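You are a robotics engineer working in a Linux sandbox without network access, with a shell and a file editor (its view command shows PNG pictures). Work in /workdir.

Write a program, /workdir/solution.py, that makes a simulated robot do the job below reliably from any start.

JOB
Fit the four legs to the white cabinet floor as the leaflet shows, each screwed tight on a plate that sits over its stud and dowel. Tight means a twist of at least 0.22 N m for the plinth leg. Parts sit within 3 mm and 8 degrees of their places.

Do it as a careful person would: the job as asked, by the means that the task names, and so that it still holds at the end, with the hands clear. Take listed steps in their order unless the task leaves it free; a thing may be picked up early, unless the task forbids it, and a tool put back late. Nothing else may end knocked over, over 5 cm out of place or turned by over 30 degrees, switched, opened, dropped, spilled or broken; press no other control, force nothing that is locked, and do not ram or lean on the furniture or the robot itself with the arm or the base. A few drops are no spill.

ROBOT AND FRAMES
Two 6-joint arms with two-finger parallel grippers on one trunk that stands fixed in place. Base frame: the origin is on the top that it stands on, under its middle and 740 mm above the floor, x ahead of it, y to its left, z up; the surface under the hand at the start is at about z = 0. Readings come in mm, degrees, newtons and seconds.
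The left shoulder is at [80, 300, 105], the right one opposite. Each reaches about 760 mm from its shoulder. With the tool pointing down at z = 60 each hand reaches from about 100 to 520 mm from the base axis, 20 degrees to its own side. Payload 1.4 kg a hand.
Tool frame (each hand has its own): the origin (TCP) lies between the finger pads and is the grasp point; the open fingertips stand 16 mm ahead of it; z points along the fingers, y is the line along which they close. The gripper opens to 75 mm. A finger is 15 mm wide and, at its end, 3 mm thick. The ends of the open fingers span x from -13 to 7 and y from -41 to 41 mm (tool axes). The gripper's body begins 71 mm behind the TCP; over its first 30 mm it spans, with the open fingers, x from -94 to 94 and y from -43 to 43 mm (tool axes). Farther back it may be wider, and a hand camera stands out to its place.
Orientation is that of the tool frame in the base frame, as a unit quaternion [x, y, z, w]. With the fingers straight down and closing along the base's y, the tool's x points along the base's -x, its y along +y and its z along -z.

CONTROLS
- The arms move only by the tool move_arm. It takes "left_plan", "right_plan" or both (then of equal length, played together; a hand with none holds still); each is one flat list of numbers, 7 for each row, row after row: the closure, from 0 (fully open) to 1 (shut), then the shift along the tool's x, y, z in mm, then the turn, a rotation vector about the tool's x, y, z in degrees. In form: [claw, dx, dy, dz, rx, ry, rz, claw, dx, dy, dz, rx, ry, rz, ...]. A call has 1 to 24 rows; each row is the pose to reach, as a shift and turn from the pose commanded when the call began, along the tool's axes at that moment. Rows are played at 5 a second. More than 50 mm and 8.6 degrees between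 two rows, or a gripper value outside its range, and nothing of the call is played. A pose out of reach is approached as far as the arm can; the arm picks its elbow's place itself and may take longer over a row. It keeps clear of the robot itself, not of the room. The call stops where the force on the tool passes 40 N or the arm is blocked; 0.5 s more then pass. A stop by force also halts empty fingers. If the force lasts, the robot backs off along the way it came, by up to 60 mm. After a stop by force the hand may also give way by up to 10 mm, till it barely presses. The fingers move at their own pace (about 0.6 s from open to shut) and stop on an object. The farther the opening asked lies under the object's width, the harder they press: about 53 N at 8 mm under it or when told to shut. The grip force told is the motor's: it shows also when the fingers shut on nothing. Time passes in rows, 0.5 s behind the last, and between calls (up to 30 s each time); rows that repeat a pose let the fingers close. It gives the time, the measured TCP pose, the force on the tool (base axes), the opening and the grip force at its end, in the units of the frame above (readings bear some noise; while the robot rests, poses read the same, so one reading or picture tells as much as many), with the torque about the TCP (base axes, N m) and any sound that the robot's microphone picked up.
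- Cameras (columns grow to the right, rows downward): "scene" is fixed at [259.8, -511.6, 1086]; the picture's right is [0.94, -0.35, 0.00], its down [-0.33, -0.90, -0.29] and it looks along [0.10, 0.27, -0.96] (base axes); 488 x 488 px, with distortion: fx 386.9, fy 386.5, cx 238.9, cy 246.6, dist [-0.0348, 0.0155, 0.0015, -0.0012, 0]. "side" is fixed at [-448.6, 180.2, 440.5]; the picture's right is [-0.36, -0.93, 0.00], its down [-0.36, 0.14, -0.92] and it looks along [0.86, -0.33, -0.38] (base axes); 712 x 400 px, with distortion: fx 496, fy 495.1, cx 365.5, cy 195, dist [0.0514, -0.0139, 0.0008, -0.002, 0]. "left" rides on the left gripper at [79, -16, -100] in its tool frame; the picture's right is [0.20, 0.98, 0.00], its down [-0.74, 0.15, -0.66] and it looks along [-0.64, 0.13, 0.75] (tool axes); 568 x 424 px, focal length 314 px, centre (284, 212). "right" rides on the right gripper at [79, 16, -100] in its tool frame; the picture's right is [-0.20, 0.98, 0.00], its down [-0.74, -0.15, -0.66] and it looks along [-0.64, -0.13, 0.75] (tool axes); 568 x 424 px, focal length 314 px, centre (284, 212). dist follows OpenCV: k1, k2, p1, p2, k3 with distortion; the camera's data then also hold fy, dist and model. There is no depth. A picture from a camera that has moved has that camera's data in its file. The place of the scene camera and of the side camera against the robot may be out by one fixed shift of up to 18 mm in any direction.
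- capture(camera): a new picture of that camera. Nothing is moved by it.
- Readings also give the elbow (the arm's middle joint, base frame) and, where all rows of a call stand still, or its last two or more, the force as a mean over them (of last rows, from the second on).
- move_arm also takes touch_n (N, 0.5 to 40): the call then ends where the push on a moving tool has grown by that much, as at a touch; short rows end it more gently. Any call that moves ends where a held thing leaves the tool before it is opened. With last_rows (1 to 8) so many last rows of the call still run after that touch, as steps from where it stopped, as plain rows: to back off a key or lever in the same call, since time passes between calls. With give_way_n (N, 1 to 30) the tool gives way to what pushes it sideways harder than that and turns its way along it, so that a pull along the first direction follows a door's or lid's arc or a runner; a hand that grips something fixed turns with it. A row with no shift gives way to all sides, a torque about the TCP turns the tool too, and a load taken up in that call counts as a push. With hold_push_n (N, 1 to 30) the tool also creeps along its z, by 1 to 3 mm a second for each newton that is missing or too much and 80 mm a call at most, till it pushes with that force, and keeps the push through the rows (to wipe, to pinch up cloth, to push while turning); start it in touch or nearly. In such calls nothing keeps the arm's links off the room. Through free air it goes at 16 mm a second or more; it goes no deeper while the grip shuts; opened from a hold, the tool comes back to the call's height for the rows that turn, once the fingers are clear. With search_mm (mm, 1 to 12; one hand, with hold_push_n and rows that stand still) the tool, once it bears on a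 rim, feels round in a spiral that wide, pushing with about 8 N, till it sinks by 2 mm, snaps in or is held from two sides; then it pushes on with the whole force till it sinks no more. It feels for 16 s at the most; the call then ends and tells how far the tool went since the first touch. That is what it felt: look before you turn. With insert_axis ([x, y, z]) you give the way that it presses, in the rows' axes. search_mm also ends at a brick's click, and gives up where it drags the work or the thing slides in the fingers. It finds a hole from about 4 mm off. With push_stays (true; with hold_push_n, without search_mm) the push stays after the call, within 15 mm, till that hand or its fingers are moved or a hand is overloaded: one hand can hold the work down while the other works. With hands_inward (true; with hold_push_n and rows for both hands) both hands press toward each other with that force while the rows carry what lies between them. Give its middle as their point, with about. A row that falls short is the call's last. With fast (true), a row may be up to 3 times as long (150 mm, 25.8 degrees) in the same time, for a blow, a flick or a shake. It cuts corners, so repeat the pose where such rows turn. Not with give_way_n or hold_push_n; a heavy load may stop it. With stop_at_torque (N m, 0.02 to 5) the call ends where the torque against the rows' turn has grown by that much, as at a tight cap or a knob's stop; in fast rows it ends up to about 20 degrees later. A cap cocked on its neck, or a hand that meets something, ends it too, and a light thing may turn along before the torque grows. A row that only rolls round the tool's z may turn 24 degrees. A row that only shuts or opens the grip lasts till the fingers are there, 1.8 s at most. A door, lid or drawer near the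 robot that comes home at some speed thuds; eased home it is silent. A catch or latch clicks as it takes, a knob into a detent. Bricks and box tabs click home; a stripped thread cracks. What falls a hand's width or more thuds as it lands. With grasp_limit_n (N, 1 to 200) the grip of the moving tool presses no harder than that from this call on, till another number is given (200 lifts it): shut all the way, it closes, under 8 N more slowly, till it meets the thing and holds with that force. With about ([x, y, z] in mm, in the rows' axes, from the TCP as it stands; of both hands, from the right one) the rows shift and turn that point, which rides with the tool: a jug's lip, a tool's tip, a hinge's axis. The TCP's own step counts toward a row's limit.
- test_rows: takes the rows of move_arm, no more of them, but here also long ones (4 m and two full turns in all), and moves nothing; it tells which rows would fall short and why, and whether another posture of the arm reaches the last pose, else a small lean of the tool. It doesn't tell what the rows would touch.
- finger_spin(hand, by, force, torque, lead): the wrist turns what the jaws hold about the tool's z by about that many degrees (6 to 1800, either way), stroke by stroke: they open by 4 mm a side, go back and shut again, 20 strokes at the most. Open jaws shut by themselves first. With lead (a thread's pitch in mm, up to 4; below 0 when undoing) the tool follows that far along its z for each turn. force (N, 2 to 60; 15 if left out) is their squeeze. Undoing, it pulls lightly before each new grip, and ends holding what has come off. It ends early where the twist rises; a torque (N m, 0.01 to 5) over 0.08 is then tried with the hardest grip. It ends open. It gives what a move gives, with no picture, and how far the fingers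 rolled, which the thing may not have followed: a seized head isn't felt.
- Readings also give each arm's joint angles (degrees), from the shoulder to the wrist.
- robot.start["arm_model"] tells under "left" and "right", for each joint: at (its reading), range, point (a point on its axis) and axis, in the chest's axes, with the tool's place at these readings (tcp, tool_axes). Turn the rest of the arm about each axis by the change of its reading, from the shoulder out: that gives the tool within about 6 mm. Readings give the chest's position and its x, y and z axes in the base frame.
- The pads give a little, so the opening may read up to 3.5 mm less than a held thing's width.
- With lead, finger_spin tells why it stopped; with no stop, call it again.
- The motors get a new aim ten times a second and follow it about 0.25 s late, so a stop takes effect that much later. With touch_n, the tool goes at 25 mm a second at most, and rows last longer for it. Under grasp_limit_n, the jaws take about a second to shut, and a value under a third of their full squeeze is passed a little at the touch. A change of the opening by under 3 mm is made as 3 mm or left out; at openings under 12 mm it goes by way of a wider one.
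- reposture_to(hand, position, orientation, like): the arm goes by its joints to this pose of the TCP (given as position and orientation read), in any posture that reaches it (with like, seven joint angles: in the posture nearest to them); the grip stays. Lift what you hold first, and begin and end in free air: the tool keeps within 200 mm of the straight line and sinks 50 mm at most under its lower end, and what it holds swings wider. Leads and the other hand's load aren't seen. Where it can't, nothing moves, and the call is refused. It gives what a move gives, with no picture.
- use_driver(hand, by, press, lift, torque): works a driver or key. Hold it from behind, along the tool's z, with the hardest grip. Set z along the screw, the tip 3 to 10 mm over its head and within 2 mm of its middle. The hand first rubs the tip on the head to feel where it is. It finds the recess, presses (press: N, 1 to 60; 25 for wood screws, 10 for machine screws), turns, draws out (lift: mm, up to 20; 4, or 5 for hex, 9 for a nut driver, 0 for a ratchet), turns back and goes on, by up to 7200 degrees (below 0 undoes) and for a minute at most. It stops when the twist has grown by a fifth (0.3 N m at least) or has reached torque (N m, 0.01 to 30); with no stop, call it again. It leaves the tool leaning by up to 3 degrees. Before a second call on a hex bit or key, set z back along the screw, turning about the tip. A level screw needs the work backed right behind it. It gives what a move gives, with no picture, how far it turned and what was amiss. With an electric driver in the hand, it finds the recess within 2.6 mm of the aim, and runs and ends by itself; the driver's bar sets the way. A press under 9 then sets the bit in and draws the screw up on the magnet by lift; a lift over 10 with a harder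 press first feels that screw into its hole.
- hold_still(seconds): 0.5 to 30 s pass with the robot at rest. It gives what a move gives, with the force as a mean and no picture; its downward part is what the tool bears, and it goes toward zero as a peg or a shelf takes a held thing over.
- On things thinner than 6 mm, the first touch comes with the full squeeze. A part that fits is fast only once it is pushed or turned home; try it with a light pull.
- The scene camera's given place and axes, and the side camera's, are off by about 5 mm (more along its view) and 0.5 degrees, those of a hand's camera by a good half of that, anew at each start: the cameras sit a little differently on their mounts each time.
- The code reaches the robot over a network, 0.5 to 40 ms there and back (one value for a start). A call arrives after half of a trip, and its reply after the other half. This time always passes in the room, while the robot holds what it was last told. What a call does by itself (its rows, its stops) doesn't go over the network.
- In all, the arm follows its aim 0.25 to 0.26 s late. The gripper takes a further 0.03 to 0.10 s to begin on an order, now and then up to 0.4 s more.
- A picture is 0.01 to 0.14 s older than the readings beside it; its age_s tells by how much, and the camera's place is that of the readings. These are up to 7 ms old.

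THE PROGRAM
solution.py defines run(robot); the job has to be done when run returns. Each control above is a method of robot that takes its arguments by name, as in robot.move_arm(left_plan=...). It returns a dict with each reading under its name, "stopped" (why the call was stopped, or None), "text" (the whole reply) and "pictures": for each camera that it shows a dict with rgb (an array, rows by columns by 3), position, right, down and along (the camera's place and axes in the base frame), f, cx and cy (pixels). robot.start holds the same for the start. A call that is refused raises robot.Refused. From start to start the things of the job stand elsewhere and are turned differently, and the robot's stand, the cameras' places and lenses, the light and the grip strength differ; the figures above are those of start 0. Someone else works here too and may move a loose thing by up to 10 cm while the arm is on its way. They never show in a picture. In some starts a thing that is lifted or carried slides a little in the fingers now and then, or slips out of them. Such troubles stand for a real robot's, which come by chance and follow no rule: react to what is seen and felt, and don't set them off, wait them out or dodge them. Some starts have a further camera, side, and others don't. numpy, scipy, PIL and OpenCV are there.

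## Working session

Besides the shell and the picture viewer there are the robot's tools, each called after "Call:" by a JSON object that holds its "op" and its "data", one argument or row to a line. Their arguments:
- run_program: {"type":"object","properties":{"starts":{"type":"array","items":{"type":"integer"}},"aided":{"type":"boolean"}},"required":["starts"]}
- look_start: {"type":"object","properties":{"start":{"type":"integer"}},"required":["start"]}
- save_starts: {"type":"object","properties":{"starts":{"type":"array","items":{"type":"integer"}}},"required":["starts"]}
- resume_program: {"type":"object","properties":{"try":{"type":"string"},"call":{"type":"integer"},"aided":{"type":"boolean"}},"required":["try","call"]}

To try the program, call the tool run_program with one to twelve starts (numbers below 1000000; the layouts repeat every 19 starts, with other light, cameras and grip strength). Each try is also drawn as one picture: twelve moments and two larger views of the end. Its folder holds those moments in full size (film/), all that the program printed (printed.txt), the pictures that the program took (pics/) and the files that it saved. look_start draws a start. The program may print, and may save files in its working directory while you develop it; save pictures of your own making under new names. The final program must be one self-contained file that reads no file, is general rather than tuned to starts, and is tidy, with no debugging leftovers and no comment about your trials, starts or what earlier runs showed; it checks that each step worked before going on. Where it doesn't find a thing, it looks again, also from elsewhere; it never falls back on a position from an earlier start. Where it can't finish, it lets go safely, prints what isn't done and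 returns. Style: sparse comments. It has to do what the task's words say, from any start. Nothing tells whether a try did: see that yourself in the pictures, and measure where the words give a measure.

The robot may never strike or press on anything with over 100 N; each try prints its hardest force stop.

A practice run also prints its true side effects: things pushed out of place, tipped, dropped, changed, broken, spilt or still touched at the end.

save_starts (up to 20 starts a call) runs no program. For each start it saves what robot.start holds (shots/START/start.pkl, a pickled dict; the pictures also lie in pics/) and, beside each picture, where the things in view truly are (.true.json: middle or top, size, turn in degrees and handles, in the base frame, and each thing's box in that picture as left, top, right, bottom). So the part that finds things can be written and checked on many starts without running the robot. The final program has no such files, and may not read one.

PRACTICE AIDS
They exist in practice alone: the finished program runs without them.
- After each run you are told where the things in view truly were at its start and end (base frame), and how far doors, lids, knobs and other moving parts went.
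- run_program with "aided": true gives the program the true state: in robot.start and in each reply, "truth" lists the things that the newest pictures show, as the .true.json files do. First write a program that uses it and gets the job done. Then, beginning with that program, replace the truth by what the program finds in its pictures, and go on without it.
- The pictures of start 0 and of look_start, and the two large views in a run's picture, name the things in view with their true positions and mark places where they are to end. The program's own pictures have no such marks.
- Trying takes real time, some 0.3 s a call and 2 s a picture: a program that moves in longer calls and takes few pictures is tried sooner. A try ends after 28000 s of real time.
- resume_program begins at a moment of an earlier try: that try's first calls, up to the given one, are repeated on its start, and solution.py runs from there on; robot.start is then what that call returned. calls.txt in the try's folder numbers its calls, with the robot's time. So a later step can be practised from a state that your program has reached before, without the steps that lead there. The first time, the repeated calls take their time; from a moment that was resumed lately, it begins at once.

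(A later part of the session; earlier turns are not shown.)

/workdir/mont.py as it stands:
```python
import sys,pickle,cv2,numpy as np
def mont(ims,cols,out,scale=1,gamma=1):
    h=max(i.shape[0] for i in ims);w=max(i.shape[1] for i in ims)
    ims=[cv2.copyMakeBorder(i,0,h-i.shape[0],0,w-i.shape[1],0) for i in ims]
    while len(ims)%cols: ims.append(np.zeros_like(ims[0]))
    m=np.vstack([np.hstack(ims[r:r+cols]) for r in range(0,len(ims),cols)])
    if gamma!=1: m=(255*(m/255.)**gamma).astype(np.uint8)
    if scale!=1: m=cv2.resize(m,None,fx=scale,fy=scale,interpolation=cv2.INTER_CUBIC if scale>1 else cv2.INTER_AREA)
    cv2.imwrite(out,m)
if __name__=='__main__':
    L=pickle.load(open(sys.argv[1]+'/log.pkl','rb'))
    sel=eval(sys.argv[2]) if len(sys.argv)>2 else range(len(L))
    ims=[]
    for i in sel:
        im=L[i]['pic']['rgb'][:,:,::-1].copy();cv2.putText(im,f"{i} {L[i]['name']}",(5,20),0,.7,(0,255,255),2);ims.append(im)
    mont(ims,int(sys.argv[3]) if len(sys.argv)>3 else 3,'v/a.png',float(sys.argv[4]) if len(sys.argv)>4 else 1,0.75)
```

```bash
cd /workdir && for s in 9 13 15 0 5 6; do echo == $s; grep -E "^ tight" runs/023_start$s/log.txt | awk '{printf "%s/%s ", $3,$4}'; echo; grep -E "STOP" runs/023_start$s/log.txt | grep -v "torque grew" | cut -c1-200; done
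```

```text
== 9
1101.01/54.01 1108.51/7.50 1097.55/68.55 1102.55/5.00 1097.93/65.93 1102.93/5.00 1087.33/55.33 1094.83/7.50 
 STOP right stopped in row 4 (right hand): the held thing left the tool; the commanded pose is now the measured one 749.20 [-1.1 -1.  -0.2] [ 0.01 -0.01 -0.02]
 STOP left stopped in row 4 (left hand): the held thing left the tool; the commanded pose is now the measured one 975.70 [-0.2 -0.1  0.3] [-0.01  0.   -0.05]
== 13
1095.81/63.81 1103.31/7.50 1090.29/67.29 1095.29/5.00 1092.32/72.32 1099.82/7.50 1092.82/84.82 1100.32/7.50 
 STOP right stopped in row 6 (right hand): the held thing left the tool; the commanded pose is now the measured one 527.30 [-0.2 -1.8 -0.2] [ 0.01  0.01 -0.02]
 STOP right stopped in row 4 (right hand): the held thing left the tool; the commanded pose is now the measured one 549.60 [0.8 0.4 0.3] [ 0.02 -0.01  0.03]
== 15
1091.84/47.84 1099.34/7.50 1085.39/50.39 1092.89/7.50 1089.08/54.08 1096.58/7.50 1090.64/49.64 1100.64/10.00 
== 0
1098.67/75.67 1106.17/7.50 1099.99/76.99 1109.99/10.00 1100.92/62.92 1108.42/7.50 1093.17/22.17 1098.17/5.00 
== 5
1094.52/41.52 1102.02/7.50 1094.82/47.82 1102.32/7.50 1093.60/55.60 1101.10/7.50 1096.94/64.94 1104.44/7.50 
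== 6
1093.35/61.35 1098.35/5.00 1104.72/75.72 1112.22/7.50 1093.30/55.30 1100.80/7.50 1092.92/78.92 1097.92/5.00 
```

Call:
{"op": "run_program", "data": {
  "starts": [1,2,3,4,7,8,10,11,12,14,16,17]
}}

```text
start 1: the program ran to its end; ended at 1113 s after 863 calls; force stops 0; side effects: none; picture: runs/024_start1/film.png
truly, at the start (base frame, mm): leg plate middle [113.0, 146.0, 9.0], turned -141.0 degrees; leg plate middle [163.0, 552.0, 9.0], turned -148.0 degrees; leg plate middle [453.0, -330.0, 9.0], turned 28.0 degrees; leg plate middle [76.0, -96.0, 9.0], turned 90.0 degrees; plinth leg middle [364.0, 535.0, 20.0], turned 98.0 degrees; plinth leg middle [227.0, 272.0, 20.0], turned 58.0 degrees; plinth leg middle [391.0, -235.0, 20.0], turned -123.0 degrees; plinth leg middle [144.0, -134.0, 20.0], turned 28.0 degrees; leg stand middle [328.0, 415.0, 13.0], turned -67.0 degrees; leg stand middle [244.0, -198.0, 13.0], turned -67.0 degrees; leaflet middle [557.0, 116.0, 133.0], turned -84.0 degrees; brad box middle [670.0, -480.0, 18.0], turned -73.0 degrees
truly, at the end (base frame, mm): leg plate middle [233.0, 201.0, 27.0], turned 90.0 degrees; leg plate middle [378.0, 201.0, 27.0], turned 91.0 degrees; leg plate middle [377.0, -42.0, 27.0], turned -89.0 degrees; leg plate middle [233.0, -41.0, 27.0], turned -90.0 degrees; plinth leg middle [377.0, -32.0, 78.0], turned 25.0 degrees; plinth leg middle [377.0, 192.0, 78.0], turned -163.0 degrees; plinth leg middle [233.0, 192.0, 79.0], turned -147.0 degrees; plinth leg middle [233.0, -32.0, 79.0], turned -162.0 degrees; leg stand middle [328.0, 415.0, 13.0], turned -67.0 degrees
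All four legs are tight on their plates.

start 2: the program ran to its end; ended at 1344 s after 1027 calls; force stops 1, the hardest at 40 N; side effects: none; picture: runs/024_start2/film.png
truly, at the start (base frame, mm): leg plate middle [447.0, 97.0, 9.0], turned 81.0 degrees; leg plate middle [95.0, 124.0, 9.0], turned 70.0 degrees; leg plate middle [279.0, -188.0, 9.0], turned 82.0 degrees; leg plate middle [449.0, -139.0, 9.0], turned 109.0 degrees; plinth leg middle [191.0, 533.0, 20.0], turned 120.0 degrees; plinth leg middle [195.0, 293.0, 20.0], turned -131.0 degrees; plinth leg middle [398.0, -243.0, 20.0], turned 91.0 degrees; plinth leg middle [270.0, -371.0, 20.0], turned -142.0 degrees; leg stand middle [300.0, -285.0, 13.0], turned -90.0 degrees; leg stand middle [300.0, 445.0, 13.0], turned -90.0 degrees; leaflet middle [595.0, 172.0, 133.0], turned -91.0 degrees; brad box middle [670.0, -480.0, 18.0], turned -73.0 degrees
truly, at the end (base frame, mm): leg plate middle [377.0, 202.0, 27.0], turned 89.0 degrees; leg plate middle [233.0, 201.0, 27.0], turned 90.0 degrees; leg plate middle [377.0, -42.0, 27.0], turned -89.0 degrees; leg plate middle [233.0, -42.0, 27.0], turned -90.0 degrees; plinth leg middle [233.0, -32.0, 79.0], turned -135.0 degrees; plinth leg middle [377.0, -32.0, 79.0], turned 2.0 degrees; plinth leg middle [233.0, 192.0, 79.0], turned -45.0 degrees; plinth leg middle [377.0, 192.0, 79.0], turned -92.0 degrees; leg stand middle [300.0, 445.0, 13.0], turned -90.0 degrees
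Trying again: the leg slipped out of the left hand.
Trying again: the leg slipped out of the left hand.
Trying again: the leg slipped out of the left hand.
All four legs are tight on their plates.

start 3: the program ran to its end; ended at 1227 s after 956 calls; force stops 1, the hardest at 42 N; side effects: none; picture: runs/024_start3/film.png
truly, at the start (base frame, mm): leg plate middle [309.0, 563.0, 9.0], turned 88.0 degrees; leg plate middle [134.0, 520.0, 9.0], turned 117.0 degrees; leg plate middle [363.0, 67.0, 9.0], turned 32.0 degrees; leg plate middle [33.0, 128.0, 9.0], turned -159.0 degrees; plinth leg middle [311.0, 769.0, 20.0], turned -86.0 degrees; plinth leg middle [149.0, 698.0, 20.0], turned -180.0 degrees; plinth leg middle [124.0, 210.0, 20.0], turned 153.0 degrees; plinth leg middle [464.0, -9.0, 20.0], turned -23.0 degrees; leaflet middle [573.0, 420.0, 133.0], turned -88.0 degrees; leg stand middle [367.0, -56.0, 13.0], turned -70.0 degrees; brad box middle [670.0, -230.0, 18.0], turned -73.0 degrees; leg stand middle [300.0, 695.0, 13.0], turned -90.0 degrees
truly, at the end (base frame, mm): leg plate middle [233.0, 208.0, 27.0], turned -90.0 degrees; leg plate middle [378.0, 452.0, 27.0], turned 90.0 degrees; leg plate middle [377.0, 209.0, 27.0], turned -90.0 degrees; leg plate middle [233.0, 452.0, 27.0], turned 90.0 degrees; plinth leg middle [233.0, 218.0, 79.0], turned 171.0 degrees; plinth leg middle [377.0, 218.0, 78.0], turned -129.0 degrees; plinth leg middle [377.0, 442.0, 78.0], turned 89.0 degrees; plinth leg middle [233.0, 442.0, 79.0], turned -122.0 degrees; leg stand middle [300.0, 695.0, 13.0], turned -90.0 degrees
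Trying again: the left hand was stopped.
Trying again: no free way for the left arm.
Trying again: no free way for the left arm.
Trying again: the leg is not where it was seen.
All four legs are tight on their plates.

start 4: the program ran to its end; ended at 1462 s after 1123 calls; force stops 0; side effects: none; picture: runs/024_start4/film.png
truly, at the start (base frame, mm): leg plate middle [33.0, 162.0, 9.0], turned -146.0 degrees; leg plate middle [501.0, 267.0, 9.0], turned -162.0 degrees; leg plate middle [213.0, -462.0, 9.0], turned 112.0 degrees; leg plate middle [181.0, -239.0, 9.0], turned 11.0 degrees; plinth leg middle [303.0, 509.0, 21.0], turned 122.0 degrees; plinth leg middle [208.0, 455.0, 20.0], turned 113.0 degrees; plinth leg middle [338.0, -198.0, 20.0], turned -101.0 degrees; plinth leg middle [524.0, -507.0, 20.0], turned -85.0 degrees; leg stand middle [367.0, -369.0, 13.0], turned -109.0 degrees; leg stand middle [279.0, 389.0, 13.0], turned -91.0 degrees; leaflet middle [642.0, -9.0, 133.0], turned -79.0 degrees; brad box middle [670.0, -530.0, 18.0], turned -73.0 degrees; pine offcut middle [670.0, 610.0, 10.0], turned -121.0 degrees
truly, at the end (base frame, mm): leg plate middle [232.0, 151.0, 27.0], turned 90.0 degrees; leg plate middle [378.0, 151.0, 27.0], turned 90.0 degrees; leg plate middle [377.0, -91.0, 27.0], turned -91.0 degrees; leg plate middle [233.0, -92.0, 27.0], turned -90.0 degrees; plinth leg middle [377.0, 142.0, 79.0], turned 164.0 degrees; plinth leg middle [233.0, -82.0, 79.0], turned -100.0 degrees; plinth leg middle [233.0, 142.0, 79.0], turned 167.0 degrees; plinth leg middle [377.0, -82.0, 79.0], turned -108.0 degrees; leg stand middle [279.0, 389.0, 13.0], turned -91.0 degrees
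Trying again: no free way for the right arm.
Trying again: the plate is not where it was seen.
Trying again: no free way for the left arm.
All four legs are tight on their plates.

start 7: the program ran to its end; ended at 1127 s after 852 calls; force stops 0; side effects: none; picture: runs/024_start7/film.png
truly, at the start (base frame, mm): leg plate middle [333.0, 505.0, 9.0], turned -27.0 degrees; leg plate middle [222.0, 278.0, 9.0], turned 146.0 degrees; leg plate middle [255.0, -234.0, 9.0], turned 159.0 degrees; leg plate middle [540.0, -304.0, 9.0], turned 56.0 degrees; plinth leg middle [412.0, 360.0, 20.0], turned 152.0 degrees; plinth leg middle [384.0, 257.0, 20.0], turned -148.0 degrees; plinth leg middle [204.0, -452.0, 20.0], turned -91.0 degrees; plinth leg middle [115.0, -450.0, 20.0], turned -118.0 degrees; leg stand middle [324.0, 393.0, 13.0], turned -90.0 degrees; leg stand middle [219.0, -368.0, 13.0], turned -97.0 degrees; leaflet middle [613.0, 36.0, 133.0], turned -95.0 degrees; brad box middle [670.0, -530.0, 18.0], turned -73.0 degrees; pine offcut middle [670.0, 610.0, 10.0], turned -121.0 degrees
truly, at the end (base frame, mm): leg plate middle [233.0, -91.0, 27.0], turned -88.0 degrees; leg plate middle [377.0, 152.0, 27.0], turned 90.0 degrees; leg plate middle [232.0, 151.0, 27.0], turned 90.0 degrees; leg plate middle [377.0, -91.0, 27.0], turned -90.0 degrees; plinth leg middle [233.0, 142.0, 79.0], turned -133.0 degrees; plinth leg middle [233.0, -82.0, 79.0], turned 162.0 degrees; plinth leg middle [377.0, -82.0, 79.0], turned 28.0 degrees; plinth leg middle [377.0, 142.0, 79.0], turned 16.0 degrees; leg stand middle [219.0, -368.0, 13.0], turned -97.0 degrees; leg stand middle [324.0, 393.0, 13.0], turned -90.0 degrees
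Trying again: the plate slipped out of the left hand.
All four legs are tight on their plates.

start 8: the program ran to its end; ended at 1055 s after 823 calls; force stops 0; side effects: none; picture: runs/024_start8/film.png
truly, at the start (base frame, mm): leg plate middle [69.0, 507.0, 9.0], turned 47.0 degrees; leg plate middle [457.0, 629.0, 9.0], turned 126.0 degrees; leg plate middle [237.0, 72.0, 9.0], turned 68.0 degrees; leg plate middle [376.0, 92.0, 9.0], turned 67.0 degrees; plinth leg middle [198.0, 796.0, 20.0], turned -177.0 degrees; plinth leg middle [367.0, 560.0, 20.0], turned 16.0 degrees; plinth leg middle [211.0, -162.0, 20.0], turned -46.0 degrees; plinth leg middle [493.0, -64.0, 20.0], turned -33.0 degrees; leaflet middle [585.0, 322.0, 133.0], turned -93.0 degrees; leg stand middle [363.0, -30.0, 13.0], turned -89.0 degrees; brad box middle [670.0, -230.0, 18.0], turned -73.0 degrees
truly, at the end (base frame, mm): leg plate middle [233.0, 451.0, 27.0], turned 91.0 degrees; leg plate middle [377.0, 452.0, 27.0], turned 91.0 degrees; leg plate middle [233.0, 208.0, 27.0], turned -90.0 degrees; leg plate middle [376.0, 208.0, 27.0], turned -90.0 degrees; plinth leg middle [377.0, 218.0, 79.0], turned 135.0 degrees; plinth leg middle [233.0, 442.0, 79.0], turned -128.0 degrees; plinth leg middle [233.0, 218.0, 79.0], turned -116.0 degrees; plinth leg middle [377.0, 442.0, 79.0], turned 163.0 degrees; leg stand middle [201.0, 724.0, 13.0], turned -94.0 degrees
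All four legs are tight on their plates.

start 10: the program ran to its end; ended at 1105 s after 871 calls; force stops 0; side effects: none; picture: runs/024_start10/film.png
truly, at the start (base frame, mm): leg plate middle [444.0, 408.0, 9.0], turned 131.0 degrees; leg plate middle [414.0, 675.0, 9.0], turned -169.0 degrees; leg plate middle [138.0, -8.0, 9.0], turned 167.0 degrees; leg plate middle [355.0, 84.0, 9.0], turned -36.0 degrees; plinth leg middle [129.0, 628.0, 20.0], turned -158.0 degrees; plinth leg middle [336.0, 772.0, 20.0], turned 79.0 degrees; plinth leg middle [279.0, -128.0, 20.0], turned -116.0 degrees; plinth leg middle [125.0, 178.0, 20.0], turned -118.0 degrees; leaflet middle [617.0, 348.0, 133.0], turned -94.0 degrees; brad box middle [670.0, -230.0, 18.0], turned -73.0 degrees; leg stand middle [300.0, -35.0, 13.0], turned -90.0 degrees; leg stand middle [237.0, 679.0, 13.0], turned -73.0 degrees
truly, at the end (base frame, mm): leg plate middle [377.0, 452.0, 27.0], turned 90.0 degrees; leg plate middle [234.0, 209.0, 27.0], turned -91.0 degrees; leg plate middle [377.0, 208.0, 27.0], turned -90.0 degrees; leg plate middle [233.0, 452.0, 27.0], turned 91.0 degrees; plinth leg middle [377.0, 218.0, 79.0], turned -133.0 degrees; plinth leg middle [377.0, 442.0, 79.0], turned 4.0 degrees; plinth leg middle [233.0, 218.0, 79.0], turned -103.0 degrees; plinth leg middle [233.0, 442.0, 79.0], turned 164.0 degrees; leg stand middle [237.0, 679.0, 13.0], turned -73.0 degrees
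All four legs are tight on their plates.

start 11: the program ran to its end; ended at 1316 s after 1098 calls; force stops 0; side effects: none; picture: runs/024_start11/film.png
truly, at the start (base frame, mm): leg plate middle [262.0, 797.0, 9.0], turned 0.0 degrees; leg plate middle [313.0, 586.0, 9.0], turned 34.0 degrees; leg plate middle [396.0, -178.0, 9.0], turned -45.0 degrees; leg plate middle [310.0, 72.0, 9.0], turned 178.0 degrees; plinth leg middle [187.0, 626.0, 20.0], turned -73.0 degrees; plinth leg middle [160.0, 525.0, 20.0], turned -123.0 degrees; plinth leg middle [127.0, 87.0, 20.0], turned 177.0 degrees; plinth leg middle [455.0, 12.0, 20.0], turned -79.0 degrees; leaflet middle [598.0, 309.0, 133.0], turned -91.0 degrees; brad box middle [670.0, -230.0, 18.0], turned -73.0 degrees; leg stand middle [342.0, -18.0, 13.0], turned -101.0 degrees; leg stand middle [300.0, 695.0, 13.0], turned -90.0 degrees
truly, at the end (base frame, mm): leg plate middle [377.0, 452.0, 27.0], turned 90.0 degrees; leg plate middle [233.0, 208.0, 27.0], turned -91.0 degrees; leg plate middle [233.0, 452.0, 27.0], turned 89.0 degrees; leg plate middle [377.0, 209.0, 27.0], turned -90.0 degrees; plinth leg middle [233.0, 442.0, 78.0], turned -140.0 degrees; plinth leg middle [233.0, 218.0, 79.0], turned -133.0 degrees; plinth leg middle [377.0, 218.0, 79.0], turned -158.0 degrees; plinth leg middle [377.0, 442.0, 79.0], turned -76.0 degrees; leg stand middle [300.0, 695.0, 13.0], turned -90.0 degrees
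Trying again: the leg did not go down to its thread.
Trying again: the leg did not go down to its thread.
All four legs are tight on their plates.

start 12: the program ran to its end; ended at 1012 s after 781 calls; force stops 0; side effects: none; picture: runs/024_start12/film.png
truly, at the start (base frame, mm): leg plate middle [223.0, 732.0, 9.0], turned -162.0 degrees; leg plate middle [425.0, 553.0, 9.0], turned -143.0 degrees; leg plate middle [326.0, 97.0, 9.0], turned 85.0 degrees; leg plate middle [241.0, -135.0, 9.0], turned 45.0 degrees; plinth leg middle [235.0, 623.0, 20.0], turned 35.0 degrees; plinth leg middle [110.0, 617.0, 20.0], turned -162.0 degrees; plinth leg middle [146.0, 163.0, 20.0], turned -168.0 degrees; plinth leg middle [171.0, -99.0, 20.0], turned -145.0 degrees; leaflet middle [639.0, 266.0, 133.0], turned -98.0 degrees; brad box middle [670.0, -230.0, 18.0], turned -73.0 degrees; leg stand middle [300.0, -35.0, 13.0], turned -90.0 degrees; leg stand middle [404.0, 689.0, 13.0], turned -70.0 degrees
truly, at the end (base frame, mm): leg plate middle [377.0, 451.0, 27.0], turned 90.0 degrees; leg plate middle [233.0, 208.0, 27.0], turned -91.0 degrees; leg plate middle [376.0, 209.0, 27.0], turned -89.0 degrees; leg plate middle [233.0, 452.0, 27.0], turned 90.0 degrees; plinth leg middle [377.0, 218.0, 78.0], turned -117.0 degrees; plinth leg middle [377.0, 442.0, 79.0], turned -103.0 degrees; plinth leg middle [233.0, 442.0, 79.0], turned -91.0 degrees; plinth leg middle [233.0, 218.0, 79.0], turned -163.0 degrees
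All four legs are tight on their plates.

start 14: the program ran to its end; ended at 1110 s after 850 calls; force stops 0; side effects: none; picture: runs/024_start14/film.png
truly, at the start (base frame, mm): leg plate middle [185.0, -97.0, 9.0], turned 19.0 degrees; leg plate middle [456.0, 50.0, 9.0], turned -8.0 degrees; leg plate middle [432.0, -729.0, 9.0], turned -2.0 degrees; leg plate middle [446.0, -541.0, 9.0], turned 7.0 degrees; plinth leg middle [88.0, 39.0, 20.0], turned 113.0 degrees; plinth leg middle [402.0, -102.0, 20.0], turned 22.0 degrees; plinth leg middle [116.0, -773.0, 20.0], turned -112.0 degrees; plinth leg middle [221.0, -552.0, 20.0], turned -91.0 degrees; leaflet middle [575.0, -247.0, 133.0], turned -88.0 degrees; pine offcut middle [620.0, 260.0, 10.0], turned -121.0 degrees; leg stand middle [321.0, -21.0, 13.0], turned -114.0 degrees; leg stand middle [250.0, -685.0, 13.0], turned -90.0 degrees
truly, at the end (base frame, mm): leg plate middle [328.0, -442.0, 27.0], turned -90.0 degrees; leg plate middle [183.0, -442.0, 27.0], turned -90.0 degrees; leg plate middle [183.0, -198.0, 27.0], turned 89.0 degrees; leg plate middle [326.0, -199.0, 27.0], turned 89.0 degrees; plinth leg middle [183.0, -432.0, 79.0], turned 133.0 degrees; plinth leg middle [327.0, -208.0, 79.0], turned -151.0 degrees; plinth leg middle [183.0, -208.0, 79.0], turned -174.0 degrees; plinth leg middle [327.0, -432.0, 79.0], turned -171.0 degrees; leg stand middle [250.0, -685.0, 13.0], turned -90.0 degrees; top slat middle [260.0, 870.0, 8.0], turned 0.0 degrees
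Trying again: the leg did not go down to its thread.
All four legs are tight on their plates.

start 16: the program ran to its end; ended at 1112 s after 880 calls; force stops 0; side effects: none; picture: runs/024_start16/film.png
truly, at the start (base frame, mm): leg plate middle [365.0, 584.0, 9.0], turned -74.0 degrees; leg plate middle [146.0, 532.0, 9.0], turned 81.0 degrees; leg plate middle [112.0, 79.0, 9.0], turned -127.0 degrees; leg plate middle [455.0, 118.0, 9.0], turned 4.0 degrees; plinth leg middle [167.0, 698.0, 20.0], turned 135.0 degrees; plinth leg middle [376.0, 806.0, 20.0], turned 73.0 degrees; plinth leg middle [147.0, -137.0, 20.0], turned 139.0 degrees; plinth leg middle [266.0, -66.0, 28.0], turned -2.0 degrees; leaflet middle [602.0, 413.0, 133.0], turned -102.0 degrees; brad box middle [670.0, -230.0, 18.0], turned -73.0 degrees; leg stand middle [244.0, -49.0, 13.0], turned -70.0 degrees
truly, at the end (base frame, mm): leg plate middle [377.0, 208.0, 27.0], turned -89.0 degrees; leg plate middle [233.0, 452.0, 27.0], turned 89.0 degrees; leg plate middle [233.0, 208.0, 27.0], turned -89.0 degrees; leg plate middle [377.0, 452.0, 27.0], turned 90.0 degrees; plinth leg middle [377.0, 218.0, 79.0], turned -89.0 degrees; plinth leg middle [377.0, 442.0, 79.0], turned -126.0 degrees; plinth leg middle [233.0, 218.0, 79.0], turned 167.0 degrees; plinth leg middle [233.0, 442.0, 79.0], turned -143.0 degrees
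All four legs are tight on their plates.

start 17: the program ran to its end; ended at 1151 s after 886 calls; force stops 0; side effects: none; picture: runs/024_start17/film.png
truly, at the start (base frame, mm): leg plate middle [72.0, 111.0, 9.0], turned 106.0 degrees; leg plate middle [230.0, 254.0, 9.0], turned -14.0 degrees; leg plate middle [257.0, -222.0, 9.0], turned -115.0 degrees; leg plate middle [476.0, -130.0, 9.0], turned -108.0 degrees; plinth leg middle [198.0, 382.0, 26.0], turned 149.0 degrees; plinth leg middle [314.0, 369.0, 20.0], turned -87.0 degrees; plinth leg middle [129.0, -503.0, 20.0], turned -104.0 degrees; plinth leg middle [174.0, -144.0, 20.0], turned -126.0 degrees; leg stand middle [293.0, -373.0, 13.0], turned -102.0 degrees; leg stand middle [220.0, 424.0, 13.0], turned -77.0 degrees; leaflet middle [603.0, 147.0, 133.0], turned -83.0 degrees; brad box middle [670.0, -530.0, 18.0], turned -73.0 degrees; pine offcut middle [670.0, 610.0, 10.0], turned -121.0 degrees
truly, at the end (base frame, mm): leg plate middle [234.0, 151.0, 27.0], turned 90.0 degrees; leg plate middle [377.0, 152.0, 27.0], turned 90.0 degrees; leg plate middle [377.0, -92.0, 27.0], turned -90.0 degrees; leg plate middle [233.0, -92.0, 27.0], turned -90.0 degrees; plinth leg middle [377.0, -82.0, 79.0], turned 73.0 degrees; plinth leg middle [233.0, -82.0, 79.0], turned -95.0 degrees; plinth leg middle [377.0, 142.0, 79.0], turned -144.0 degrees; plinth leg middle [233.0, 142.0, 79.0], turned 104.0 degrees; leg stand middle [220.0, 424.0, 13.0], turned -77.0 degrees; leg stand middle [293.0, -373.0, 13.0], turned -102.0 degrees
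Trying again: the plate is not where it was seen.
All four legs are tight on their plates.
```

```bash
cd /workdir; for s in 2 3; do echo == $s; grep -vE "^[0-9]+ (survey|board)|^ twist|torque grew" runs/024_start$s/log.txt | grep -B8 -A2 -E ">> Trying|STOP" | cut -c1-200; done
```

```text
== 2
 stud left 0 [0. 0.] [ 0.48 -0.11] -5.57 [ 0.1 -0.9  1.7]
14 hold left 0.94 0.74 [-0.01 -0.11 -0.02] [-0.16  0.2   0.12] 36.80
15 hold left 0.90 0.75 [ 0.18  0.01 -0.26] [-0.17 -0.54 -0.34] 36.80
 dowel left 0.00 [ 1.16 -0.41 -0.47 -0.12 -0.56  0.55] [ 3.1 -1.1  7.6] [ 0.72  0.91 -0.62]
16 check left 0.89 1.00 [-0.37 -0.95 -0.42  0.57 -0.06 -1.31]
 MOVE left plate [ 88. 113.   9.] cost 3.2 tilt 0 h 13 seat 2 [229. 191.  18.] t 111.60
17 locate left plate 1.00 1.00 [-1.98 -4.7   2.58] [1.   2.58]
18 near left 1.00 1.00 [ 0.7  -0.14  0.29]
 STOP left stopped in row 1 (left hand): the force on the tool passed its limit at 40 N (the readings are from after the stop); the commanded pose is now the measured one 123.90 [2.2 0.  2.3] [ 0.06  
 grip left 38.20 [-0.33  1.23 -0.31  0.21 -0.09  0.04] [ 0.6   0.16  0.65  0.09 -0.29 -0.13] [2.2 0.  2.3]
19 hold left 0.99 0.82 [-0.78  0.1   1.07] [-1.16 -1.44  0.57] 38.20
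--
 grip left 47.00 [-0.45 -0.1  -0.28 -0.14 -0.04  0.05] [-0.15 -0.2  -0.28 -0.12 -0.    0.21] [ 0.7 -0.4  1.8]
61 hold left 0.94 0.63 [0.84 0.48 1.07] [-0.16 -0.8   0.29] 47.00
62 hold left 0.93 0.63 [ 0.37 -0.22 -0.24] [-0.21  0.66  0.35] 47.00
 put left [ 0.34 -1.95  1.16 -0.18  0.12  0.25] [0.6 0.5 4. ]
 MOVE left leg [232.  37.  60.] cost 4.6 tilt 8 h 77 seat 2 [229. 191.  36.] t 388.90
63 locate left leg 0.87 1.00 [0.2  1.61 0.98] [ 1.   18.98]
64 near left 0.82 1.00 [0.67 0.45 0.15]
 grip left 46.60 [ 0.19 -0.6  -0.03 -0.11 -0.08 -0.18] [ 0.68 -0.22 -0.21 -0.3   0.11 -0.09] [ 0.  -1.2  1.4]
 STOP left stopped in row 4 (left hand): the held thing left the tool; the commanded pose is now the measured one 405.20 [-1.1 -0.3  0. ] [-0.01  0.01  0.01]
>> Trying again: the leg slipped out of the left hand.
 MOVE left leg [269.  58.  38.] cost 7.6 tilt 61 h 77 seat None [232.  39.  18.] t 412.80
66 locate left leg 0.92 0.79 [-2.71 -1.26  0.28] [ 0.11 34.09]
--
 stroke left 399.00 180.00 39.00
 tight left 1094.87 53.87 [0.49 0.25 0.76] 835.40
 tight left 1102.37 7.50 [0.38 0.7  0.88] 846.80
90 check left 0.85 1.00 [-0.67 -1.46  1.06 -0.1   0.03  0.  ]
 MOVE left leg [185. 529.  20.] cost 7.8 tilt 68 h 77 seat None [303. -41.  18.] t 850.90
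91 locate left leg 0.91 0.82 [-3.01  4.8  -1.1 ] [ 0.12 13.98]
92 near left 0.87 0.79 [-0.29  0.1   1.68]
 grip left 47.00 [ 0.3   0.05  1.08  0.04 -0.07  0.17] [ 0.11  0.15  0.77  0.04 -0.2   0.03] [0.9 0.1 0.1]
 STOP left stopped in row 4 (left hand): the held thing left the tool; the commanded pose is now the measured one 869.00 [2.7 1.7 0.4] [-0.02  0.07  0.01]
>> Trying again: the leg slipped out of the left hand.
 MOVE left leg [181. 524.  20.] cost 7.8 tilt 68 h 77 seat None [303. -41.  18.] t 875.20
94 locate left leg 0.86 0.78 [-2.93  3.91  0.72] [ 0.11 16.48]
--
 tight right 1096.09 55.09 [0.03 0.47 0.76] 1049.30
 tight right 1101.09 5.00 [-0.02  0.23  0.7 ] 1059.00
104 check right 0.93 1.00 [ 0.84  0.67 -1.06  0.21 -0.17 -0.  ]
 MOVE left leg [183. 293.  15.] cost 11.9 tilt -78 h 77 seat None [301. 199.  18.] t 1063.00
105 locate left leg 0.72 1.00 [ 3.66 -1.65  5.05] [ 0.16 13.15]
106 near left 0.76 1.00 [ 1.67 -2.6  -2.15]
 grip left 46.80 [ 0.02  0.9   1.07 -0.09 -0.18  0.26] [ 0.21 -0.29  0.99 -0.22 -0.15  0.01] [ 1.2  0.9 -0.3]
107 hold left 0.84 0.73 [ 1.73  0.11 -3.11] [-0.02 -0.44 -0.1 ] 46.80
 STOP left stopped in row 7 (left hand): the held thing left the tool; the commanded pose is now the measured one 1093.60 [-0.5 -0.7  0.1] [-0.01 -0.05  0.02]
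>> Trying again: the leg slipped out of the left hand.
 MOVE left leg [165. 278.  20.] cost 15.0 tilt -76 h 50 seat None [284.  47.  33.] t 1100.60
109 locate left leg 0.80 0.91 [-3.71  1.02  0.43] [ 0.14 14.67]
== 3
29 hold left 0.88 0.76 [-0.7   0.26  0.64] [-0.68 -1.21  0.22] 37.20
30 hold left 0.90 0.77 [-0.05 -0.21  0.06] [-0.97  0.14  0.06] 37.20
 stud left 0 [0. 0.] [1.58 1.96] -3.08 [1.8 2.2 8.7]
32 hold left 0.77 0.77 [ 0.04  0.27 -0.  ] [ 1.87 -0.44 -0.25] 37.20
33 hold left 0.84 0.77 [ 0.03 -0.01 -0.05] [ 0.04  0.1  -0.14] 37.20
 dowel left 0.00 [ 2.11  1.71 26.26 -0.11  0.03  0.2 ] [ 1.3  3.7 17.1] [ 1.62  1.46 26.31]
34 hold left 0.81 0.76 [-0.02  0.08 -0.01] [ 0.51 -0.08 -0.07] 37.20
 dowel left 2.50 [ 0.1   0.28 22.23 -0.41 -0.27  2.98] [-0.4  1.9 30.4] [-0.32 -0.14 22.23]
 STOP left stopped in row 3 (left hand): the force on the tool passed its limit at 42 N (the readings are from after the stop); the commanded pose is now the measured one 207.80 [-0.3 -0.9  5.4] [-0.0
>> Trying again: the left hand was stopped.
35 hold left 0.88 0.76 [ 0.1  -0.2  -0.19] [-0.95  0.38 -0.14] 37.20
36 hold left 0.93 0.76 [-0.11 -0.07  0.29] [-0.28  0.01  0.01] 37.20
--
 stud left 0 [0. 0.] [ 0.82 -0.09] -5.71 [ 0.2 -0.1  1. ]
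43 hold left 0.97 0.82 [ 0.04  0.02 -0.11] [0.22 0.18 0.04] 37.20
44 hold left 0.87 0.82 [-0.    0.05  0.04] [ 0.34 -0.12 -0.07] 37.20
 dowel left 0.00 [ 1.55 -0.37 -1.4  -0.83 -0.89  0.04] [ 1.9  1.2 10.5] [ 1.16  1.08 -1.41]
45 check left 0.86 1.00 [ 0.38  0.27 -1.26  0.06 -0.07  0.37]
 MOVE left plate [ 33. 113.   9.] cost 3.5 tilt -20 h 15 seat 2 [224. 423.  18.] t 269.20
46 locate left plate 0.93 1.00 [-2.28 -1.06  2.08] [1.   2.08]
 MOVE left plate [ 30. 112.   9.] cost 3.9 tilt 0 h 13 seat 2 [224. 423.  18.] t 272.40
>> Trying again: no free way for the left arm.
 MOVE left plate [ 30. 112.   9.] cost 4.5 tilt 20 h 15 seat 2 [224. 423.  18.] t 291.50
48 locate left plate 0.96 1.00 [-1.75 -0.45  2.05] [1.   2.05]
--
 thread left [-0.11  0.7   4.05 -0.11  0.38  0.08] [ 0.64 -0.73  3.99]
 stroke left 411.00 180.00 51.00
 tight left 1100.40 71.40 [ 0.04 -0.02  0.79] 931.60
 tight left 1107.90 7.50 [0.77 1.03 0.88] 943.50
93 check left 0.91 1.00 [ 0.04 -0.23 -0.11 -0.34 -0.09 -0.  ]
 MOVE left leg [114. 191.  20.] cost 13.0 tilt -90 h 38 seat None [333. 364.  33.] t 947.50
94 locate left leg 0.75 1.00 [-0.42  1.1   2.12] [ 0.16 15.69]
 MOVE left leg [114. 192.  20.] cost 15.3 tilt -106 h 38 seat None [377. 379.  33.] t 959.60
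>> Trying again: no free way for the left arm.
 MOVE left leg [114. 192.  20.] cost 16.5 tilt -66 h 14 seat None [333. 364.  33.] t 973.00
96 locate left leg 0.80 0.66 [-0.07 -3.04 -1.05] [ 0.14 13.36]
97 near left 0.72 0.71 [-0.03  0.68  1.08]
 grip left 29.80 [-0.45 -0.13  0.09  0.06 -0.04 -0.21] [-0.36 -0.32  0.17 -0.18 -0.08 -0.1 ] [ 1.9 -1.1  1. ]
98 hold left 0.69 0.62 [-0.55 -0.32 -0.73] [-0.36 -0.92 -0.81] 29.80
99 hold left 0.67 0.61 [ 1.1   0.15 -1.24] [0.14 0.04 0.32] 29.80
 put left [-0.29  0.18 -0.38  0.08 -0.16  0.08] [-0.3  0.2  6.2]
 MOVE left leg [296. 343.  38.] cost 8.5 tilt -45 h 77 seat None [366. 271.  18.] t 1013.20
100 locate left leg 0.56 1.00 [-3.92  5.92  0.76] [ 0.15 32.66]
>> Trying again: the leg is not where it was seen.
 MOVE left leg [292. 351.  38.] cost 10.2 tilt -60 h 77 seat None [366. 351.  18.] t 1024.20
102 locate left leg 0.81 1.00 [-0.03  0.47 -0.29] [ 0.12 33.04]
```

```bash
cd /workdir && for s in 4 7 11 14; do echo == $s; grep -vE "^[0-9]+ (survey|board)|^ twist|torque grew" runs/024_start$s/log.txt | grep -B6 -A1 -E ">> Trying|STOP" | cut -c1-180; done
```

```text
== 4
41 hold left 0.86 0.79 [ 0.03 -0.01 -0.01] [ 0.13 -0.19  0.18] 38.50
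 dowel left 0.00 [ 1.77 -0.37 -1.96 -0.59 -0.48 -0.27] [ 1.2 -2.   7.3] [ 1.49 -1.07 -1.93]
42 check left 0.93 1.00 [ 0.83  0.49 -0.88 -0.26 -0.22 -0.22]
 MOVE left plate [ 42. 157.   9.] cost 3.6 tilt 0 h 13 seat 2 [232. 132.  18.] t 252.60
43 locate left plate 1.00 1.00 [-5.65 -3.61  3.58] [1.   3.57]
 MOVE right plate [ 36. 153.   9.] cost 4.1 tilt -10 h 14 seat 3 [230. -92.  18.] t 257.90
>> Trying again: no free way for the right arm.
 SHORT right far as the arm can: row 3 (row 3: joint 4 at its end (1 is at the shoulder); short by 13.0 mm and 0.0 degrees)
 MOVE right plate [ 169. -251.    9.] cost 3.9 tilt 0 h 13 seat 3 [230. -92.  18.] t 265.30
45 locate right plate 0.05 1.00 [5.07 8.06 0.81] [1.  0.8]
>> Trying again: the plate is not where it was seen.
 MOVE right plate [ 224. -196.    9.] cost 3.2 tilt 0 h 13 seat 3 [230. -92.  18.] t 283.10
--
61 hold right 0.85 0.79 [-0.55 -0.22  0.06] [-1.59  3.42  0.2 ] 37.20
 dowel right 0.00 [ 0.32  1.37 -0.67 -3.1   0.54 -0.32] [2.9 3.9 6.2] [ 1.25  0.69 -0.64]
62 check right 0.91 1.00 [-0.37  1.68 -0.69  0.26  0.04 -0.94]
 MOVE left plate [ 36. 153.   9.] cost 4.1 tilt 0 h 13 seat 2 [232. 132.  18.] t 370.50
63 locate left plate 1.00 1.00 [-2.1  -0.85  4.05] [1.   4.05]
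 MOVE left plate [ 34. 152.   9.] cost 4.4 tilt -30 h 15 seat 2 [232. 132.  18.] t 389.60
>> Trying again: no free way for the left arm.
 MOVE right plate [ 34. 152.   9.] cost 4.6 tilt 38 h 15 seat 2 [232. 132.  18.] t 403.50
== 7
 dowel left 0.00 [ 1.46 -0.89 -0.67 -0.65 -1.52  0.38] [ 1.8 -0.4  4.6] [ 0.77 -1.54 -0.65]
16 check left 0.87 1.00 [-0.14  0.09 -0.74 -0.24  0.03  0.3 ]
 MOVE left plate [ 261. -252.    9.] cost 3.8 tilt 30 h 15 seat 2 [229. 128.  18.] t 96.60
17 locate left plate 1.00 1.00 [-1.44 -2.34  1.47] [1.   1.47]
18 near left 0.99 1.00 [0.02 0.6  0.76]
 grip left 36.70 [-0.56  0.01 -0.89  0.24  0.17  0.1 ] [-0.08 -1.46 -0.05 -0.24 -0.02 -0.35] [ 1.6 -3.   2. ]
 STOP left stopped in row 4 (left hand): the held thing left the tool; the commanded pose is now the measured one 113.20 [-0.2  0.6  0.1] [-0.01  0.02  0.01]
>> Trying again: the plate slipped out of the left hand.
 MOVE left plate [ 254. -255.    9.] cost 3.7 tilt 30 h 15 seat 2 [229. 128.  18.] t 123.50
== 11
 stud left 5 [1.5 0. ] [1.03 0.27] 3.29 [-1.3 -0.3  9.5]
51 hold left 0.83 0.68 [-0.07  0.04  0.  ] [ 0.02 -0.07 -0.  ] 47.10
 stud left 6 [-1.5 -0.5] [-1.35 -1.63] 3.22 [0.2 0.9 9.8]
 stud left 7 [ 1.25 -1.25] [ 2.64 -3.08] -3.73 [2.6 2.6 3.9]
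52 hold left 0.85 0.68 [-0.54  0.05  0.04] [-0.08 -0.99 -0.01] 47.10
 thread left [ 1.67 -1.52  7.91  0.64  0.23  0.51] [-2.28  0.61  7.88]
>> Trying again: the leg did not go down to its thread.
53 hold left 0.81 0.68 [-0.22  0.04  0.14] [ 0.04 -0.2  -0.  ] 47.10
--
64 hold left 0.82 0.68 [ 0.   -0.04 -0.03] [ 0.06 -0.06  0.  ] 46.80
 stud left 12 [2.25 0.25] [1.59 1.27] 3.01 [ 0.   2.2 10. ]
 stud left 13 [-1.25  2.  ] [-0.63  0.8 ] 2.95 [ 0.4  0.7 11.8]
 stud left 14 [ 1.75 -1.75] [ 2.22 -2.94] -3.87 [3.2 3.6 8. ]
65 hold left 0.88 0.67 [-0.42 -0.13 -0.08] [ 0.12 -0.94  0.  ] 46.80
 thread left [ 2.1  -2.04  7.98  0.69  0.22  0.95] [-2.94  0.76  7.94]
>> Trying again: the leg did not go down to its thread.
66 hold left 0.85 0.67 [-0.03 -0.09  0.08] [0.27 0.06 0.01] 46.80
== 14
 stud right 0 [0. 0.] [ 0.1  -0.35] -5.14 [-1.1  0.4  0.3]
35 hold right 0.93 0.80 [-0.04 -0.04 -0.01] [-0.11  0.04 -0.11] 36.10
36 hold right 0.88 0.80 [-0.02  0.03 -0.12] [0.06 0.45 0.12] 36.00
 dowel right 0.00 [-0.25 -0.23 -3.13 -0.49  0.08  0.12] [-1.1  0.1  2.1] [ 0.27 -0.09 -3.14]
37 check right 0.92 1.00 [ 0.61  0.15 -4.39 -0.76  0.1   0.42]
 MOVE right plate [ 416. -712.    9.] cost 6.7 tilt -30 h 15 seat 2 [ 176. -194.   18.] t 205.00
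 STOP right stopped in row 12 (right hand): the arm was blocked (hand on something outside); the commanded pose is now the measured one 208.80 [-10.2   7.7  -3.4] [-0.05 -0.03  0.0
38 locate right plate 0.94 1.00 [  8.01 -15.55  13.18] [ 1.   13.17]
--
69 hold right 0.87 0.68 [ 0.12  0.11 -0.1 ] [0.   0.07 0.  ] 46.10
 stud right 0 [0. 0.] [-0.75  0.16] -2.43 [1.9 2.1 7.3]
 stud right 1 [ 0.5  -0.25] [2.12 0.51] -2.62 [-0.1  2.1  9.2]
 stud right 2 [ 0.5  -0.25] [-1.51 -2.03] -2.80 [0.7 0.3 8.2]
71 hold right 0.91 0.68 [ 0.19 -0.13 -0.25] [-0.11  0.01 -0.  ] 46.10
 thread right [-1.42 -2.21  9.45 -0.11 -0.46 -0.27] [-1.87 -1.88  9.45]
>> Trying again: the leg did not go down to its thread.
72 hold right 0.86 0.67 [0.01 0.05 0.17] [0.04 0.19 0.  ] 46.10
```

```bash
cd /workdir && ls -ld --time-style=+%H:%M runs/02[34]*/printed.txt | awk '{printf "%s ", $6}'; echo; grep -B3 -A14 "hand on something" runs/024_start14/log.txt | cut -c1-200; grep calibrated runs/024_start14/log.txt; python3 - <<'E'
import cv2
from mont import mont
ims=[cv2.imread(f'runs/024_start2/d{i:03d}.jpg') for i in (17,18,19)]+[cv2.imread(f'runs/024_start14/d{i:03d}.jpg') for i in (2,38,39)]
mont(ims,3,'v/a.png',0.5)
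E
```

```text
06:41 06:43 06:44 06:44 06:43 06:46 07:32 07:32 07:35 07:30 07:32 07:32 07:32 07:35 07:34 07:36 07:32 07:31 
 dowel right 0.00 [-0.25 -0.23 -3.13 -0.49  0.08  0.12] [-1.1  0.1  2.1] [ 0.27 -0.09 -3.14]
37 check right 0.92 1.00 [ 0.61  0.15 -4.39 -0.76  0.1   0.42]
 MOVE right plate [ 416. -712.    9.] cost 6.7 tilt -30 h 15 seat 2 [ 176. -194.   18.] t 205.00
 STOP right stopped in row 12 (right hand): the arm was blocked (hand on something outside); the commanded pose is now the measured one 208.80 [-10.2   7.7  -3.4] [-0.05 -0.03  0.01]
38 locate right plate 0.94 1.00 [  8.01 -15.55  13.18] [ 1.   13.17]
 MOVE right plate [ 424. -728.   22.] cost 8.1 tilt 30 h 15 seat None [ 309. -337.   18.] t 211.00
39 locate right plate 0.98 0.95 [-7.64  4.08 -1.44] [ 1.   11.74]
40 near right 0.96 1.00 [-0.9   3.57 -1.02]
 grip right 37.10 [-0.23  0.1  -0.46  0.01  0.03 -0.08] [-0.43  0.65 -0.66  0.27  0.02  0.16] [-0.9  0.9 -0.7]
41 hold right 0.99 0.84 [-0.41 -0.45  1.03] [-0.35 -1.8  -0.61] 37.10
42 hold right 0.96 0.84 [-0.27 -0.07  0.49] [-0.41 -0.34 -0.26] 37.10
 put right [ 1.5  -1.28 -0.66 -0.32 -0.59 -0.06] [-0.5  1.   6.3]
 MOVE right plate [ 311. -338.   27.] cost 3.8 tilt 0 h 13 seat 2 [ 176. -194.   18.] t 244.50
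43 locate right plate 0.97 1.00 [-3.1  -4.28  0.15] [ 1.   18.15]
44 near right 0.98 1.00 [-0.45 -0.19  0.69]
 grip right 49.00 [ 0.04 -0.08 -0.96 -0.03  0.15  0.24] [-0.1  -0.21 -1.41  0.15  0.09  0.17] [ 0.3 -0.6  0.6]
 grip right 36.70 [-0.42  0.68  2.27  0.16  0.28 -0.08] [-0.02  0.57  2.5   0.17  0.27  0.17] [-1.5  0.8 -0.1]
45 hold right 0.97 0.85 [ 4.25 -0.68 -0.24] [  0.38  -1.2  -15.27] 36.70
 calibrated right [20.08  9.11 -0.41  0.41 -0.55  0.67  5.38 -1.51  1.9   0.04  0.21  0.25 -3.9   1.62  3.32 -0.16 -0.18  0.12] 2.61
```

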